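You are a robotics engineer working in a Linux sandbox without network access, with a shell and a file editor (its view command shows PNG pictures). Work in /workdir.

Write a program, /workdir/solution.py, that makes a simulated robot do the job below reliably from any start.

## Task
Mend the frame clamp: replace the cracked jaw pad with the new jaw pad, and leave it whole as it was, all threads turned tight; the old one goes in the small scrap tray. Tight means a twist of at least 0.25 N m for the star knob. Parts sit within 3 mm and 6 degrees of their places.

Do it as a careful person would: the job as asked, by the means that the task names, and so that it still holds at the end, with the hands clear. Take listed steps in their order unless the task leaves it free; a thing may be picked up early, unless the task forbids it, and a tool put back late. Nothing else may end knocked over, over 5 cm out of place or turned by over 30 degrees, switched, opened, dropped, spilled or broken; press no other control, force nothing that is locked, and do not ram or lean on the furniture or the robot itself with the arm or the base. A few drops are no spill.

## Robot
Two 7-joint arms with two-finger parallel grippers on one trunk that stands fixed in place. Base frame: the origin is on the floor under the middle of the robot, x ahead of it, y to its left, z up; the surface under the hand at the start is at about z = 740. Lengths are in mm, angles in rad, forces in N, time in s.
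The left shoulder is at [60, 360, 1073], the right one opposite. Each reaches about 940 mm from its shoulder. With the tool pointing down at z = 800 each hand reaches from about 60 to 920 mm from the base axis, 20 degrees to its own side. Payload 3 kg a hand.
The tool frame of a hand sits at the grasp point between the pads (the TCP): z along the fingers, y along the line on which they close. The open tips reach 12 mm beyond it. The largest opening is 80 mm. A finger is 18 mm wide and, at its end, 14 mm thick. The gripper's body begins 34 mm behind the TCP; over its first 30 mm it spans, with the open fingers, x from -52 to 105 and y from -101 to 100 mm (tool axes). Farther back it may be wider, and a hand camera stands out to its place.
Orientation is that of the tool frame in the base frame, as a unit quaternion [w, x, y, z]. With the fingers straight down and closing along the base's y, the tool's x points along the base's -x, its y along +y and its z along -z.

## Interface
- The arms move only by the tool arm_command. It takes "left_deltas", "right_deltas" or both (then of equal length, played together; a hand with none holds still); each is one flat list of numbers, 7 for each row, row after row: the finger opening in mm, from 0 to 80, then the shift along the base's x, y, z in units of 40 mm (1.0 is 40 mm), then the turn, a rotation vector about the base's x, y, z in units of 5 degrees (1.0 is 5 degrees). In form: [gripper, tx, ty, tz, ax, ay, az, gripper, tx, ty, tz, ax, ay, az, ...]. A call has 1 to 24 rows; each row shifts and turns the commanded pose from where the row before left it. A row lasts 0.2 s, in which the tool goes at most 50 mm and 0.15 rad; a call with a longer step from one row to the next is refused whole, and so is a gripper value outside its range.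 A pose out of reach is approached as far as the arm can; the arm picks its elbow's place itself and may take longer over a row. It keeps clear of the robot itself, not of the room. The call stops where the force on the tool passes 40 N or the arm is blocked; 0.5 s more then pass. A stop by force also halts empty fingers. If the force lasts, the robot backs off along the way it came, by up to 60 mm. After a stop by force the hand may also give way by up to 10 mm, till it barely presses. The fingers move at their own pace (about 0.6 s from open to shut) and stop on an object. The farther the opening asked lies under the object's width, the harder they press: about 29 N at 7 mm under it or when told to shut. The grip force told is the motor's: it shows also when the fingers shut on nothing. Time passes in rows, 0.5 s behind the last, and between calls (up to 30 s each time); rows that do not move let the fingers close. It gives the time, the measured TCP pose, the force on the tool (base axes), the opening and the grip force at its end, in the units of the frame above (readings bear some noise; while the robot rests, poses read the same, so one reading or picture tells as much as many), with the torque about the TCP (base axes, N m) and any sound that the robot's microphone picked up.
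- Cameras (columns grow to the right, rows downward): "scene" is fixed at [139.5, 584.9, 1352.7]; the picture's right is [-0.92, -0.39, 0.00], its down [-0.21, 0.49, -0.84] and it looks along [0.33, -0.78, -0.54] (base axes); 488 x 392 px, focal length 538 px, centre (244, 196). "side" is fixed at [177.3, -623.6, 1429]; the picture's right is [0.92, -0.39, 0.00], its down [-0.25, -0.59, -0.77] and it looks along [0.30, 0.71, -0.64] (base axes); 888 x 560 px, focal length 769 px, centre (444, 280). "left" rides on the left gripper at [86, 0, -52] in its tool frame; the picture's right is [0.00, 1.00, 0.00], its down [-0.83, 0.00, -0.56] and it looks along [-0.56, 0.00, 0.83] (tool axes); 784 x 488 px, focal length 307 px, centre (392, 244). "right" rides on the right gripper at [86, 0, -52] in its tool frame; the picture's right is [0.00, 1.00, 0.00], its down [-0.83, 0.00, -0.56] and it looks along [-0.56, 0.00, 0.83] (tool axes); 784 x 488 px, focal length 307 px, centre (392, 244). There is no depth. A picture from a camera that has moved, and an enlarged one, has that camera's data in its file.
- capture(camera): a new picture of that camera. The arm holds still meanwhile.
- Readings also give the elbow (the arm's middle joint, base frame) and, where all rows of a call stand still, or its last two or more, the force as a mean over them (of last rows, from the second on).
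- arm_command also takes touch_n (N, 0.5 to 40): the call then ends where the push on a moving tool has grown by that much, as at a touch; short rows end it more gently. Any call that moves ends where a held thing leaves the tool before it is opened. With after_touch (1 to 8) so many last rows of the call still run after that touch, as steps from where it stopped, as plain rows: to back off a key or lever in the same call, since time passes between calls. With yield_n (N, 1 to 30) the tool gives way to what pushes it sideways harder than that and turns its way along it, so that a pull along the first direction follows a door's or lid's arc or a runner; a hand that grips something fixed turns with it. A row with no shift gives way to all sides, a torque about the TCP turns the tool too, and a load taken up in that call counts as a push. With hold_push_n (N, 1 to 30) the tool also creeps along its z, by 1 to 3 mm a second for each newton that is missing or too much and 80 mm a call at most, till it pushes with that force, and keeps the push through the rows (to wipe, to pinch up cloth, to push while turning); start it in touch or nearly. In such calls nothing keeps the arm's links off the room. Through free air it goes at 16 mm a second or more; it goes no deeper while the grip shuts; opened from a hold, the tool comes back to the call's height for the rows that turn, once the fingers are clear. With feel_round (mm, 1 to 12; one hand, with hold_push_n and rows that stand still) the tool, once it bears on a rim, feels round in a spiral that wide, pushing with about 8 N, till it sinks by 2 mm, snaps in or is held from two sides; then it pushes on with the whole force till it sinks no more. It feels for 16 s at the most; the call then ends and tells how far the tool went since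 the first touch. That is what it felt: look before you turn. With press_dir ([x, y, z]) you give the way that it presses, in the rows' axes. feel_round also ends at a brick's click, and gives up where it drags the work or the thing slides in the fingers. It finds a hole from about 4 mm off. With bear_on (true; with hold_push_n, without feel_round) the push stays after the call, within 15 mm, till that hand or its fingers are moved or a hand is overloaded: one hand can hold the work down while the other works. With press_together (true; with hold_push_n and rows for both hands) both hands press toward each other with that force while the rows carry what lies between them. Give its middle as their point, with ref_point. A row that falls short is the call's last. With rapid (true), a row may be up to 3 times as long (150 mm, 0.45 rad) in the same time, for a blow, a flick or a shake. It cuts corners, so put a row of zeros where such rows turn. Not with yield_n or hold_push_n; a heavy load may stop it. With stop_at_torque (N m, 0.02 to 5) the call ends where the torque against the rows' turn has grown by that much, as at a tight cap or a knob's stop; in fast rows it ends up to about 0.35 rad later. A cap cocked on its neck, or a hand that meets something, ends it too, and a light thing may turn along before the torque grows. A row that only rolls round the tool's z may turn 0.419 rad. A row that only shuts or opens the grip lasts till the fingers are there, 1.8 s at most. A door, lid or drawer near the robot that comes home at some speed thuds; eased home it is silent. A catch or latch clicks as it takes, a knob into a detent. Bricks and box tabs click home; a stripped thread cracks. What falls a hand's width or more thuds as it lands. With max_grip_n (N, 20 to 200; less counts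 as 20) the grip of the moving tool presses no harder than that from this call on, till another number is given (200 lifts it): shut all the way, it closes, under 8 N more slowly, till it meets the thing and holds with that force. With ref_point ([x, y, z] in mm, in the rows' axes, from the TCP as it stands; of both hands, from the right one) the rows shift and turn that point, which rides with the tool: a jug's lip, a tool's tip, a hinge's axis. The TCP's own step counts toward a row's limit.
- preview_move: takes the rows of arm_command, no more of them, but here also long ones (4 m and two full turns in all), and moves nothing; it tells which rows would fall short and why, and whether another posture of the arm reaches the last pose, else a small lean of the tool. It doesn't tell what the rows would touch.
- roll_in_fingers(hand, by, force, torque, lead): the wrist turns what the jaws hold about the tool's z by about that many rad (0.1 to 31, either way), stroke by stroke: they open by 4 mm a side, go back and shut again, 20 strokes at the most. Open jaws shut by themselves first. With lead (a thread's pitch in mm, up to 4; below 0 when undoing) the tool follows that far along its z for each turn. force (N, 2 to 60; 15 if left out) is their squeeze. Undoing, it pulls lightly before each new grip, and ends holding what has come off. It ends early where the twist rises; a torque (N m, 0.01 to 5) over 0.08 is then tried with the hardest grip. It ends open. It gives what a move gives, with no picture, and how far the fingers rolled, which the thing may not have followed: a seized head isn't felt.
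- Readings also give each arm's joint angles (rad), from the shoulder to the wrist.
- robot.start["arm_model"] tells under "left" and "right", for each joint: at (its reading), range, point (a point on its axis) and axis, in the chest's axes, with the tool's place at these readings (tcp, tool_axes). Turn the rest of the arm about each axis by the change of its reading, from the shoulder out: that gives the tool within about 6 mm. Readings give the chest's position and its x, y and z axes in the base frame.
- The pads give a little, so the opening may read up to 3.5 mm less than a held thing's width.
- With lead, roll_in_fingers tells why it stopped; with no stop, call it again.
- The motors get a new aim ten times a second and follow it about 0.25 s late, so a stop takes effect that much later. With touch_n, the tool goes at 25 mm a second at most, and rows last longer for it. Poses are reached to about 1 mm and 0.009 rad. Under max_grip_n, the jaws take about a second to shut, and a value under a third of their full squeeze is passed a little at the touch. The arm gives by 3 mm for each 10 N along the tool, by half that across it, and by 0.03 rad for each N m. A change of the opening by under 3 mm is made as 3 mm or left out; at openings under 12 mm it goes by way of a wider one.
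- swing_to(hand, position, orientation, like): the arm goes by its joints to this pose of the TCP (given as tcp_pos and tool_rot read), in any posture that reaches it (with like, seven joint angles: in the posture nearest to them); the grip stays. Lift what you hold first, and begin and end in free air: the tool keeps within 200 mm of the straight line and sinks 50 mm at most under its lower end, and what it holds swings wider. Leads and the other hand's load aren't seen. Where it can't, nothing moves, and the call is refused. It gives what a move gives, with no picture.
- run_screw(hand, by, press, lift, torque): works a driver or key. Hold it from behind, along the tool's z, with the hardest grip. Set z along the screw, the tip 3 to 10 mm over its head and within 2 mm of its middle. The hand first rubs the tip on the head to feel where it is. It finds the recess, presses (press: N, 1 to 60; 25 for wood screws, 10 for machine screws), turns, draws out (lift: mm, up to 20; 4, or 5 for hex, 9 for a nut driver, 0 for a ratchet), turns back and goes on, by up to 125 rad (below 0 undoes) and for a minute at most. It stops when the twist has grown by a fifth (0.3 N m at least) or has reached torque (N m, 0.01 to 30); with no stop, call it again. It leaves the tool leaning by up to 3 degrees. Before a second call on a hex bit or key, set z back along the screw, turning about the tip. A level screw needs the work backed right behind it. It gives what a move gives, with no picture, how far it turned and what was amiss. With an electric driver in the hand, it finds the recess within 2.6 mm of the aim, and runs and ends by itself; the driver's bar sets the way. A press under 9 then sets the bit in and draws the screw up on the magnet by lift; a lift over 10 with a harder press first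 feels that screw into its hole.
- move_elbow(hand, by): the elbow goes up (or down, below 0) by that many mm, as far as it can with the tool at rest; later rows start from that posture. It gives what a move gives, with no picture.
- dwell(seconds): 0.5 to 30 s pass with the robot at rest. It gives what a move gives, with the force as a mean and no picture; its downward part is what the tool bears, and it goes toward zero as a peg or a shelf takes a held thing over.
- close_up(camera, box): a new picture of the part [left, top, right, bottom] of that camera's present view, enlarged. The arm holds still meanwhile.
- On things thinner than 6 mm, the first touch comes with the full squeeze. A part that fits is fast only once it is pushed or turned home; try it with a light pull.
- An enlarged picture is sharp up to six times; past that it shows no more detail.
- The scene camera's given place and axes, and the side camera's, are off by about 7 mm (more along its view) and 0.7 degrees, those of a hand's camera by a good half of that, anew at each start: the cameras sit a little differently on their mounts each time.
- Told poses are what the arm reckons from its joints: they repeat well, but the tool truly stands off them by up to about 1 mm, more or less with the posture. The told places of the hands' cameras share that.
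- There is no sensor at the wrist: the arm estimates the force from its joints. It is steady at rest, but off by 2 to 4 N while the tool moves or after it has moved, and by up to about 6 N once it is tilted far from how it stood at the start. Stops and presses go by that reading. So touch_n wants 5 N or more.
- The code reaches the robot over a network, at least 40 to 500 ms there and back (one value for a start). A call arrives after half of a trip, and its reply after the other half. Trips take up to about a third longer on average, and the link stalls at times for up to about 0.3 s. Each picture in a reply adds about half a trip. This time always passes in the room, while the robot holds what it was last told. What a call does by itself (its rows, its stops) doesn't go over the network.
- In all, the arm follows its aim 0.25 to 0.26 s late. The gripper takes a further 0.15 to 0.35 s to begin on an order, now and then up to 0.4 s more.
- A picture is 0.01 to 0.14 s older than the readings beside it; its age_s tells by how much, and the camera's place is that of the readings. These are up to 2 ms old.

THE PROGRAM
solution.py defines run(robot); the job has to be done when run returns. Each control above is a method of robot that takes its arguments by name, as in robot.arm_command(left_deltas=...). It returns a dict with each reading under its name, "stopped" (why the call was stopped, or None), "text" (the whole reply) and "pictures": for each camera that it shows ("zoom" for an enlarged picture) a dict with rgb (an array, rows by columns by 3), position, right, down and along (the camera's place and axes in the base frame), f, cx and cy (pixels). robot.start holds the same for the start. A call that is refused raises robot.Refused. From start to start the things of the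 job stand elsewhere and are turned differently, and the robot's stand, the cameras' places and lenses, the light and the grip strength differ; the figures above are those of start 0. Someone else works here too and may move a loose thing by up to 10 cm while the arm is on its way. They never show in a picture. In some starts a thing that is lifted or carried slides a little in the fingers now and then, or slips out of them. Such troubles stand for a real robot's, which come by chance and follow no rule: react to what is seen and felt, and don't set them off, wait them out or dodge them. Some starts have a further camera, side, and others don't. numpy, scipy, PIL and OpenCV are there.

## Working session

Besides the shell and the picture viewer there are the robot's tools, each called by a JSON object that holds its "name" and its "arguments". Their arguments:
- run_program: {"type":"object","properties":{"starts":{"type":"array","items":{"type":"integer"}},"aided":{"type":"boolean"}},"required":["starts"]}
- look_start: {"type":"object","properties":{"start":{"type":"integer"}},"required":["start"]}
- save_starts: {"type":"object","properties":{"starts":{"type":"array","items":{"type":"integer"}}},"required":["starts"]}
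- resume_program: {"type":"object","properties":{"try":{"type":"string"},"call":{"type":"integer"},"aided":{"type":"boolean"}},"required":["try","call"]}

Start 0 reads:
time_s: 0.0
left_tcp_pos: [495.8, 218.1, 1037.2]
left_tool_rot: [0.0, 0.0, 1.0, 0.0]
left_force: [0.0, 0.0, -0.1]
left_torque: [-0.01, 0.02, 0.03]
left_grip_width: 79.9
left_gripper_force: 0.1
left_joint angles: [0.201, -0.227, 0.11, 2.416, 0.031, 0.953, 0.291]
left_elbow: [67.0, 349.1, 1399.1]
right_tcp_pos: [558.2, -297.9, 1084.0]
right_tool_rot: [0.0, 0.0, 1.0, -0.001]
right_force: [0.0, 0.0, 0.1]
right_torque: [0.0, 0.0, 0.0]
right_grip_width: 79.9
right_gripper_force: 0.0
right_joint angles: [0.059, -0.145, 0.061, 2.203, 0.009, 1.086, 0.117]
right_elbow: [95.1, -352.9, 1398.1]
chest position: [-0.2, 0.2, 1073.0]
chest axes: [[1.0, 0.0, 0.0], [0.0, 1.0, 0.0], [0.0, 0.0, 1.0]]
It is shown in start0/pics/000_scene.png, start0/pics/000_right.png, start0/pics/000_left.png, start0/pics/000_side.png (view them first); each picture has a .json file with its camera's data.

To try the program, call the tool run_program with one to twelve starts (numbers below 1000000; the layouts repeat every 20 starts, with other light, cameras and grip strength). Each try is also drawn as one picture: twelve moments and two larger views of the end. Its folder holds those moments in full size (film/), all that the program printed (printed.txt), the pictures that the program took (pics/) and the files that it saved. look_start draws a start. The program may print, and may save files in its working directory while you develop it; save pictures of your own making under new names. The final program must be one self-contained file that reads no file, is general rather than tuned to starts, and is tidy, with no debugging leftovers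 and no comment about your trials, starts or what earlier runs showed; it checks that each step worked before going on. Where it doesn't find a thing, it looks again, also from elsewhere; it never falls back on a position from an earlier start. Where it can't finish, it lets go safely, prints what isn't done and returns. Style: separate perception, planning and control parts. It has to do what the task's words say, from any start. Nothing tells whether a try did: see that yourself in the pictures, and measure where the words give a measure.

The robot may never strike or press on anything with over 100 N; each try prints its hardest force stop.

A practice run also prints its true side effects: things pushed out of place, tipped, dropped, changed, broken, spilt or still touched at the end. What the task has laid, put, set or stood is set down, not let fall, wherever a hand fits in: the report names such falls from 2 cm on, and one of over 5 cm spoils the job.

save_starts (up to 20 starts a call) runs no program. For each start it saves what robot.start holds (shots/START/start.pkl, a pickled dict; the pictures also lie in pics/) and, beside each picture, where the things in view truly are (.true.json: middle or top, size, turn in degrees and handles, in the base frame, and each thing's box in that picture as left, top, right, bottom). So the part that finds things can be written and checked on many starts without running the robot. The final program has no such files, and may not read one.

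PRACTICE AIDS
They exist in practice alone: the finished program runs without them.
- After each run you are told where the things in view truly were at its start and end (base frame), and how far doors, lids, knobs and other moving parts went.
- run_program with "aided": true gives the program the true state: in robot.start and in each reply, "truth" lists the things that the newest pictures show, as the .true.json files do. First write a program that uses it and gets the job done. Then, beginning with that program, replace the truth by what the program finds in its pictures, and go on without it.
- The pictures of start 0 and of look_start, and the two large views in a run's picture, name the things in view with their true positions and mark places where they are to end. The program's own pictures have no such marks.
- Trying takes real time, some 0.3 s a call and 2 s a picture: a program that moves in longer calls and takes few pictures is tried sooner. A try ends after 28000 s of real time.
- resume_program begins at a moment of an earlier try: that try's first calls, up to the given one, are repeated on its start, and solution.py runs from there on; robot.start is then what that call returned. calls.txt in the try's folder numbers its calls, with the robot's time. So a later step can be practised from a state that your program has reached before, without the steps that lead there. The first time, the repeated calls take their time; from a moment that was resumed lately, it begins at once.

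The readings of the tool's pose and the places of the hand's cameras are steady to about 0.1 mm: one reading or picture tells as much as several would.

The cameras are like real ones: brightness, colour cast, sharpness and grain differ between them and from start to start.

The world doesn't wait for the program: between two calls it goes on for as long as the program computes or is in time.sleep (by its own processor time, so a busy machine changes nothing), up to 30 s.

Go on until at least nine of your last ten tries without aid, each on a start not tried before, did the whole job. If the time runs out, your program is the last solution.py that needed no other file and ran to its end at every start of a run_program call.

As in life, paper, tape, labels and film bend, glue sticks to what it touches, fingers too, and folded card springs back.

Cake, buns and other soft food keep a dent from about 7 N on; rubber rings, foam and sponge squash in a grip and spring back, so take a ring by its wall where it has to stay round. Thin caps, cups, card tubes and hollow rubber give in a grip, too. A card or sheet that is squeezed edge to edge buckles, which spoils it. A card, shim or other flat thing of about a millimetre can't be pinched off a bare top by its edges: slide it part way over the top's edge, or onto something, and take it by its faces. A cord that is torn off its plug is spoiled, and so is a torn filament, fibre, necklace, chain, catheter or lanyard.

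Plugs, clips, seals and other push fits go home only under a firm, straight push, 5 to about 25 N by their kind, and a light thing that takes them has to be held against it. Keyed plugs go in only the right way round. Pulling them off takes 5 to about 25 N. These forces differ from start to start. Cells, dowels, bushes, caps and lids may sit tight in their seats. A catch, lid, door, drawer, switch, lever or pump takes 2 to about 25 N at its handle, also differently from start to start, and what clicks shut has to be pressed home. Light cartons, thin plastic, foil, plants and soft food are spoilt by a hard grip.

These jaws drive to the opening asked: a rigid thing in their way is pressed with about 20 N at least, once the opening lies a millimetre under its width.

```bash
cd /workdir; ls -laR . | head -60; cat start0/pics/*.json; nproc; free -g; python3 -c "import cv2, scipy, numpy; print(cv2.__version__, scipy.__version__, numpy.__version__)"; pip list 2>/dev/null
```

```text
.:
total 16
drwxr-xr-x  4 agent agent 4096 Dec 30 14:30 .
drwxr-xr-x 22 root  root  4096 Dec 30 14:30 ..
drwxr-xr-x  2 agent agent 4096 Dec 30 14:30 pics
drwxr-xr-x  3 agent agent 4096 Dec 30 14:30 start0

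./pics:
total 8
drwxr-xr-x 2 agent agent 4096 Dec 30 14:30 .
drwxr-xr-x 4 agent agent 4096 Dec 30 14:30 ..

./start0:
total 12
drwxr-xr-x 3 agent agent 4096 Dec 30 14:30 .
drwxr-xr-x 4 agent agent 4096 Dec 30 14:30 ..
drwxr-xr-x 2 agent agent 4096 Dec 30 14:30 pics

./start0/pics:
total 1816
drwxr-xr-x 2 agent agent   4096 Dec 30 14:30 .
drwxr-xr-x 3 agent agent   4096 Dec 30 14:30 ..
-rw-r--r-- 1 agent agent    194 Jan  1  1970 000_left.json
-rw-r--r-- 1 agent agent 418019 Jan  1  1970 000_left.png
-rw-r--r-- 1 agent agent    195 Jan  1  1970 000_right.json
-rw-r--r-- 1 agent agent 499709 Jan  1  1970 000_right.png
-rw-r--r-- 1 agent agent    197 Jan  1  1970 000_scene.json
-rw-r--r-- 1 agent agent 282255 Jan  1  1970 000_scene.png
-rw-r--r-- 1 agent agent    197 Jan  1  1970 000_side.json
-rw-r--r-- 1 agent agent 628036 Jan  1  1970 000_side.png
{"position": [408.9, 218.3, 1088.9], "right": [0.0003, 1.0, -0.0008], "down": [0.8272, 0.0003, 0.5619], "along": [0.5619, -0.0008, -0.8272], "f": 306.9, "cx": 392.0, "cy": 244.0, "age_s": 0.088}{"position": [471.1, -298.0, 1135.7], "right": [0.0004, 1.0, -0.0011], "down": [0.8273, 0.0002, 0.5618], "along": [0.5618, -0.0011, -0.8273], "f": 306.9, "cx": 392.0, "cy": 244.0, "age_s": 0.101}{"position": [139.5, 584.9, 1352.7], "right": [-0.9203, -0.3911, 0.0], "down": [-0.2098, 0.4938, -0.8439], "along": [0.3301, -0.7767, -0.5365], "f": 538.5, "cx": 244.0, "cy": 196.0, "age_s": 0.107}{"position": [177.3, -623.6, 1429.0], "right": [0.9218, -0.3876, 0.0], "down": [-0.2475, -0.5885, -0.7697], "along": [0.2984, 0.7095, -0.6384], "f": 769.3, "cx": 444.0, "cy": 280.0, "age_s": 0.111}2
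               total        used        free      shared  buff/cache   available
Mem:               3           0           3           0           0           3
Swap:              0           0           0
4.12.0 1.16.1 2.3.5
```

View /workdir/start0/pics/000_scene.png

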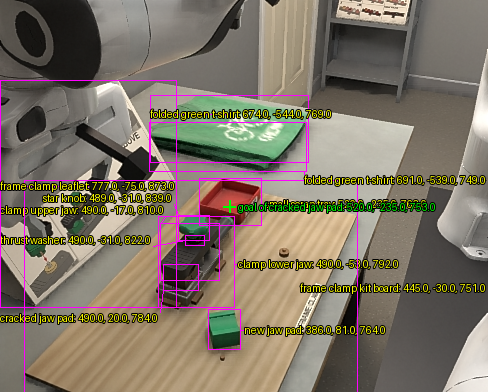

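View /workdir/start0/pics/000_side.png

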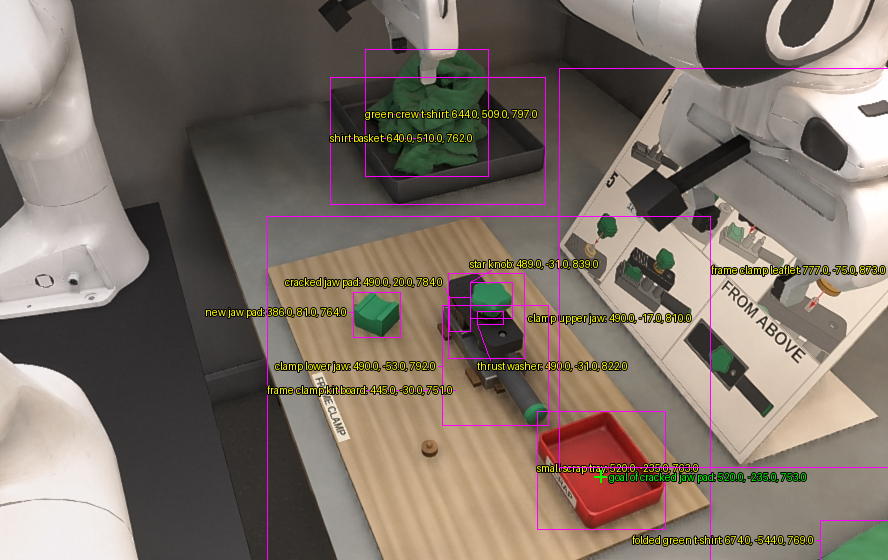

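View /workdir/start0/pics/000_left.png

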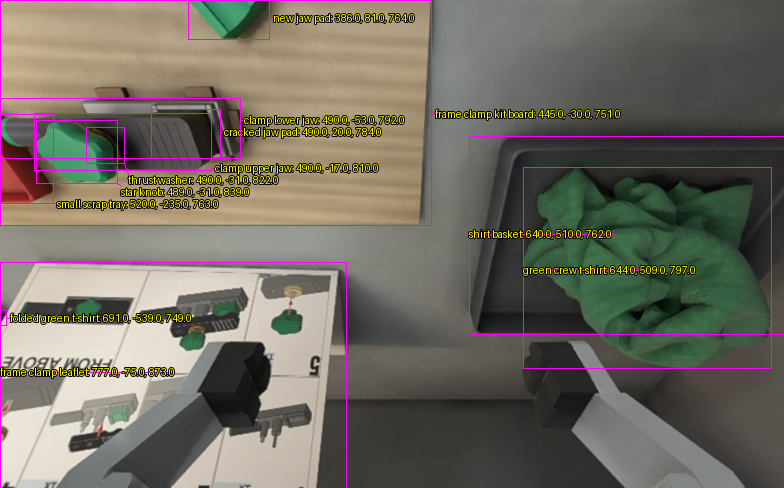

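View /workdir/start0/pics/000_right.png

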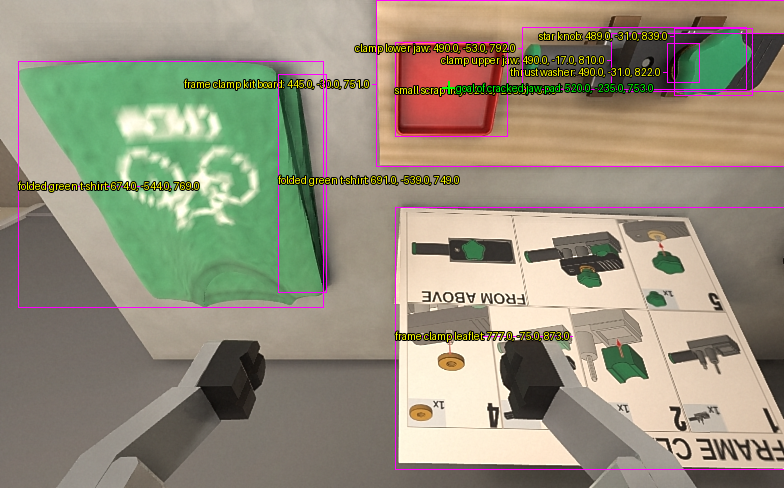

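{"name": "save_starts", "arguments": {"starts": [0,1,2,3,4,5,6,7,8,9,10,11,12,13,14,15,16,17,18,19]}}

```text
shots/0: start.pkl, pics/000_scene.true.json, pics/000_right.true.json, pics/000_left.true.json, pics/000_side.true.json
shots/1: start.pkl, pics/000_scene.true.json, pics/000_right.true.json, pics/000_left.true.json, pics/000_side.true.json
shots/2: start.pkl, pics/000_scene.true.json, pics/000_right.true.json, pics/000_left.true.json, pics/000_side.true.json
shots/3: start.pkl, pics/000_scene.true.json, pics/000_right.true.json, pics/000_left.true.json, pics/000_side.true.json
shots/4: start.pkl, pics/000_scene.true.json, pics/000_right.true.json, pics/000_left.true.json, pics/000_side.true.json
shots/5: start.pkl, pics/000_scene.true.json, pics/000_right.true.json, pics/000_left.true.json, pics/000_side.true.json
shots/6: start.pkl, pics/000_scene.true.json, pics/000_right.true.json, pics/000_left.true.json, pics/000_side.true.json
shots/7: start.pkl, pics/000_scene.true.json, pics/000_right.true.json, pics/000_left.true.json, pics/000_side.true.json
shots/8: start.pkl, pics/000_scene.true.json, pics/000_right.true.json, pics/000_left.true.json, pics/000_side.true.json
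shots/9: start.pkl, pics/000_scene.true.json, pics/000_right.true.json, pics/000_left.true.json, pics/000_side.true.json
shots/10: start.pkl, pics/000_scene.true.json, pics/000_right.true.json, pics/000_left.true.json, pics/000_side.true.json
shots/11: start.pkl, pics/000_scene.true.json, pics/000_right.true.json, pics/000_left.true.json, pics/000_side.true.json
shots/12: start.pkl, pics/000_scene.true.json, pics/000_right.true.json, pics/000_left.true.json, pics/000_side.true.json
shots/13: start.pkl, pics/000_scene.true.json, pics/000_right.true.json, pics/000_left.true.json, pics/000_side.true.json
shots/14: start.pkl, pics/000_scene.true.json, pics/000_right.true.json, pics/000_left.true.json, pics/000_side.true.json
shots/15: start.pkl, pics/000_scene.true.json, pics/000_right.true.json, pics/000_left.true.json, pics/000_side.true.json
shots/16: start.pkl, pics/000_scene.true.json, pics/000_right.true.json, pics/000_left.true.json, pics/000_side.true.json
shots/17: start.pkl, pics/000_scene.true.json, pics/000_right.true.json, pics/000_left.true.json, pics/000_side.true.json
shots/18: start.pkl, pics/000_scene.true.json, pics/000_right.true.json, pics/000_left.true.json, pics/000_side.true.json
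shots/19: start.pkl, pics/000_scene.true.json, pics/000_right.true.json, pics/000_left.true.json, pics/000_side.true.json
```

```bash
cd /workdir; ls shots/*/pics | head -80; cat shots/0/pics/000_side.true.json; echo; python3 -c "
import pickle
s=pickle.load(open('shots/0/start.pkl','rb'))
for k,v in s.items():
    if k=='pictures':
        for c,p in v.items(): print(c,{a:(b if a!='rgb' else b.shape) for a,b in p.items()})
    else: print(k,':',v)
"
```

```text
shots/0/pics:
000_left.json
000_left.png
000_left.true.json
000_right.json
000_right.png
000_right.true.json
000_scene.json
000_scene.png
000_scene.true.json
000_side.json
000_side.png
000_side.true.json

shots/1/pics:
000_left.json
000_left.png
000_left.true.json
000_right.json
000_right.png
000_right.true.json
000_scene.json
000_scene.png
000_scene.true.json
000_side.json
000_side.png
000_side.true.json

shots/10/pics:
000_left.json
000_left.png
000_left.true.json
000_right.json
000_right.png
000_right.true.json
000_scene.json
000_scene.png
000_scene.true.json
000_side.json
000_side.png
000_side.true.json

shots/11/pics:
000_left.json
000_left.png
000_left.true.json
000_right.json
000_right.png
000_right.true.json
000_scene.json
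000_scene.png
000_scene.true.json
000_side.json
000_side.png
000_side.true.json

shots/12/pics:
000_left.json
000_left.png
000_left.true.json
000_right.json
000_right.png
000_right.true.json
000_scene.json
000_scene.png
000_scene.true.json
000_side.json
000_side.png
000_side.true.json

shots/13/pics:
000_left.json
000_left.png
000_left.true.json
000_right.json
000_right.png
000_right.true.json
000_scene.json
000_scene.png
000_scene.true.json
{"time_s": 0.0, "things": [{"name": "new jaw pad", "centre": [386.0, 81.0, 764.0], "size": [44.0, 40.0, 30.0], "yaw": -54.0, "tilt": 0, "foot_top_z": [749.0, 779.0], "box": [353, 292, 400, 337]}, {"name": "clamp upper jaw", "centre": [490.0, -17.0, 810.0], "size": [126.0, 44.0, 18.0], "yaw": -90.0, "tilt": 0, "foot_top_z": [801.0, 819.0], "box": [448, 273, 524, 358]}, {"name": "thrust washer", "centre": [490.0, -31.0, 822.0], "size": [29.0, 30.0, 6.0], "yaw": -90.0, "tilt": 0, "foot_top_z": [819.0, 825.0], "box": [477, 311, 503, 324]}, {"name": "star knob", "centre": [489.0, -31.0, 839.0], "size": [49.0, 47.0, 28.0], "yaw": -90.0, "tilt": 0, "foot_top_z": [825.0, 853.0], "box": [470, 282, 512, 318]}, {"name": "cracked jaw pad", "centre": [490.0, 20.0, 784.0], "size": [44.0, 40.0, 30.0], "yaw": -90.0, "tilt": 0, "foot_top_z": [769.0, 799.0], "box": [449, 297, 470, 331]}, {"name": "clamp scrap", "top": [520.0, -235.0, 753.0], "size": [104.0, 84.0], "yaw": -90.0}, {"name": "small scrap tray", "centre": [520.0, -235.0, 763.0], "size": [110.0, 90.0, 28.0], "yaw": -90.0, "tilt": 0, "foot_top_z": [749.0, 777.0], "box": [537, 411, 665, 529]}, {"name": "clamp lower jaw", "centre": [490.0, -53.0, 792.0], "size": [208.0, 54.0, 86.0], "yaw": -90.0, "tilt": 0, "foot_top_z": [749.0, 835.0], "box": [442, 305, 548, 425]}, {"name": "frame clamp kit board",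 "centre": [445.0, -30.0, 751.0], "size": [560.0, 330.0, 22.0], "yaw": -90.0, "tilt": 0, "foot_top_z": [740.0, 761.0], "box": [267, 216, 710, 560]}, {"name": "frame clamp leaflet", "centre": [777.0, -75.0, 873.0], "size": [420.0, 193.0, 265.0], "yaw": -92.0, "tilt": 0, "foot_top_z": [740.0, 1005.0], "box": [559, 68, 888, 467]}, {"name": "green crew t-shirt", "centre": [644.0, 509.0, 797.0], "corners": [[537.0, 420.0, 754.0], [678.0, 396.0, 751.0], [730.0, 591.0, 847.0], [555.0, 626.0, 757.0]], "top_z": 895.0, "own_corners": [[553.0, 545.0, 746.0], [592.0, 515.0, 745.0], [537.0, 420.0, 754.0], [555.0, 480.0, 745.0]], "lies_open": 0.11, "neck": [682.0, 504.0, 841.0], "box": [365, 49, 488, 176]}, {"name": "folded green t-shirt", "centre": [674.0, -544.0, 769.0], "size": [286.0, 372.0, 20.0], "yaw": -89.0, "tilt": 0, "foot_top_z": [760.0, 779.0], "box": [820, 520, 888, 560]}, {"name": "folded green t-shirt", "centre": [691.0, -539.0, 749.0], "size": [286.0, 372.0, 20.0], "yaw": -91.0, "tilt": 0, "foot_top_z": [736.0, 762.0]}, {"name": "shirt basket", "centre": [640.0, 510.0, 762.0], "size": [352.0, 272.0, 45.0], "yaw": 90.0, "tilt": 0, "foot_top_z": [740.0, 785.0], "box": [330, 77, 545, 204]}]}
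stopped : None
text : time_s: 0.0
left_tcp_pos: [495.8, 218.1, 1037.2]
left_tool_rot: [0.0, 0.0, 1.0, 0.0]
left_force: [0.0, 0.0, -0.1]
left_torque: [-0.01, 0.02, 0.03]
left_grip_width: 79.9
left_gripper_force: 0.1
left_joint angles: [0.201, -0.227, 0.11, 2.416, 0.031, 0.953, 0.291]
left_elbow: [67.0, 349.1, 1399.1]
right_tcp_pos: [558.2, -297.9, 1084.0]
right_tool_rot: [0.0, 0.0, 1.0, -0.001]
right_force: [0.0, 0.0, 0.1]
right_torque: [0.0, 0.0, 0.0]
right_grip_width: 79.9
right_gripper_force: 0.0
right_joint angles: [0.059, -0.145, 0.061, 2.203, 0.009, 1.086, 0.117]
right_elbow: [95.1, -352.9, 1398.1]
chest position: [-0.2, 0.2, 1073.0]
chest axes: [[1.0, 0.0, 0.0], [0.0, 1.0, 0.0], [0.0, 0.0, 1.0]]
time_s : 0.0
left_tcp_pos : [495.8, 218.1, 1037.2]
left_tool_rot : [0.0, 0.0, 1.0, 0.0]
left_force : [0.0, 0.0, -0.1]
left_torque : [-0.01, 0.02, 0.03]
left_grip_width : 79.9
left_gripper_force : 0.1
left_joint angles : [0.201, -0.227, 0.11, 2.416, 0.031, 0.953, 0.291]
left_elbow : [67.0, 349.1, 1399.1]
right_tcp_pos : [558.2, -297.9, 1084.0]
right_tool_rot : [0.0, 0.0, 1.0, -0.001]
right_force : [0.0, 0.0, 0.1]
right_torque : [0.0, 0.0, 0.0]
right_grip_width : 79.9
right_gripper_force : 0.0
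right_joint angles : [0.059, -0.145, 0.061, 2.203, 0.009, 1.086, 0.117]
right_elbow : [95.1, -352.9, 1398.1]
chest position : [-0.2, 0.2, 1073.0]
chest axes : [[1.0, 0.0, 0.0], [0.0, 1.0, 0.0], [0.0, 0.0, 1.0]]
scene {'position': array([ 139.5,  584.9, 1352.7]), 'right': array([-0.9203, -0.3911,  0.    ]), 'down': array([-0.2098,  0.4938, -0.8439]), 'along': array([ 0.3301, -0.7767, -0.5365]), 'f': 538.5, 'cx': 244.0, 'cy': 196.0, 'age_s': 0.107, 'rgb': (392, 488, 3)}
right {'position': array([ 471.1, -298. , 1135.7]), 'right': array([ 4.0e-04,  1.0e+00, -1.1e-03]), 'down': array([8.273e-01, 2.000e-04, 5.618e-01]), 'along': array([ 0.5618, -0.0011, -0.8273]), 'f': 306.9, 'cx': 392.0, 'cy': 244.0, 'age_s': 0.101, 'rgb': (488, 784, 3)}
left {'position': array([ 408.9,  218.3, 1088.9]), 'right': array([ 3.e-04,  1.e+00, -8.e-04]), 'down': array([8.272e-01, 3.000e-04, 5.619e-01]), 'along': array([ 5.619e-01, -8.000e-04, -8.272e-01]), 'f': 306.9, 'cx': 392.0, 'cy': 244.0, 'age_s': 0.088, 'rgb': (488, 784, 3)}
side {'position': array([ 177.3, -623.6, 1429. ]), 'right': array([ 0.9218, -0.3876,  0.    ]), 'down': array([-0.2475, -0.5885, -0.7697]), 'along': array([ 0.2984,  0.7095, -0.6384]), 'f': 769.3, 'cx': 444.0, 'cy': 280.0, 'age_s': 0.111, 'rgb': (560, 888, 3)}
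arm_model : {'left': {'at': [0.20089, -0.22777, 0.1103, 2.41466, 0.03089, 0.95365, 0.29077], 'range': [[-2.86234, 2.86234], [-1.72788, 1.72788], [-2.86234, 2.86234], [0.10472, 3.03687], [-2.86234, 2.86234], [-0.57596, 3.12414], [-3.64774, 2.07694]], 'point': [[60.0, 360.0, 0.0], [60.0, 360.0, 0.0], [-9.9, 374.2, 307.8], [66.5, 349.4, 326.4], [411.5, 243.5, 171.3], [411.5, 243.5, 171.3], [495.8, 218.3, 64.3]], 'axis': [[0.0, 0.0, -1.0], [0.1996, 0.9799, 0.0], [0.2212, -0.0451, -0.9742], [0.3035, 0.9525, 0.0249], [-0.7812, 0.2338, 0.5788], [0.2865, 0.9581, -0.0004], [0.0002, 0.0003, 1.0]], 'slides': [False, False, False, False, False, False, False], 'tcp': [495.8, 218.2, -35.7], 'tool_axes': [[-1.0, -0.0002, 0.0002], [-0.0002, 1.0, -0.0003], [-0.0002, -0.0003, -1.0]]}, 'right': {'at': [0.06021, -0.14521, 0.06161, 2.20173, 0.0089, 1.08507, 0.11711], 'range': [[-2.86234, 2.86234], [-1.72788, 1.72788], [-2.86234, 2.86234], [0.10472, 3.03687], [-2.86234, 2.86234], [-0.57596, 3.12414], [-3.64774, 2.07694]], 'point': [[60.0, -360.0, 0.0], [60.0, -360.0, 0.0], [14.4, -362.8, 312.7], [95.4, -352.8, 324.6], [470.8, -308.0, 218.2], [470.8, -308.0, 218.2], [558.2, -297.9, 111.1]], 'axis': [[0.0, 0.0, 1.0], [-0.0602, 0.9982, 0.0], [-0.1444, -0.0087, 0.9895], [-0.1208, 0.9926, -0.0089], [0.8782, 0.1027, -0.4671], [-0.1167, 0.9932, -0.001], [-0.0001, -0.001, -1.0]], 'slides': [False, False, False, False, False, False, False], 'tcp': [558.2, -298.0, 11.1], 'tool_axes': [[-1.0, 0.0002, 0.0001], [0.0002, 1.0, -0.001], [-0.0001, -0.001, -1.0]]}}
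```

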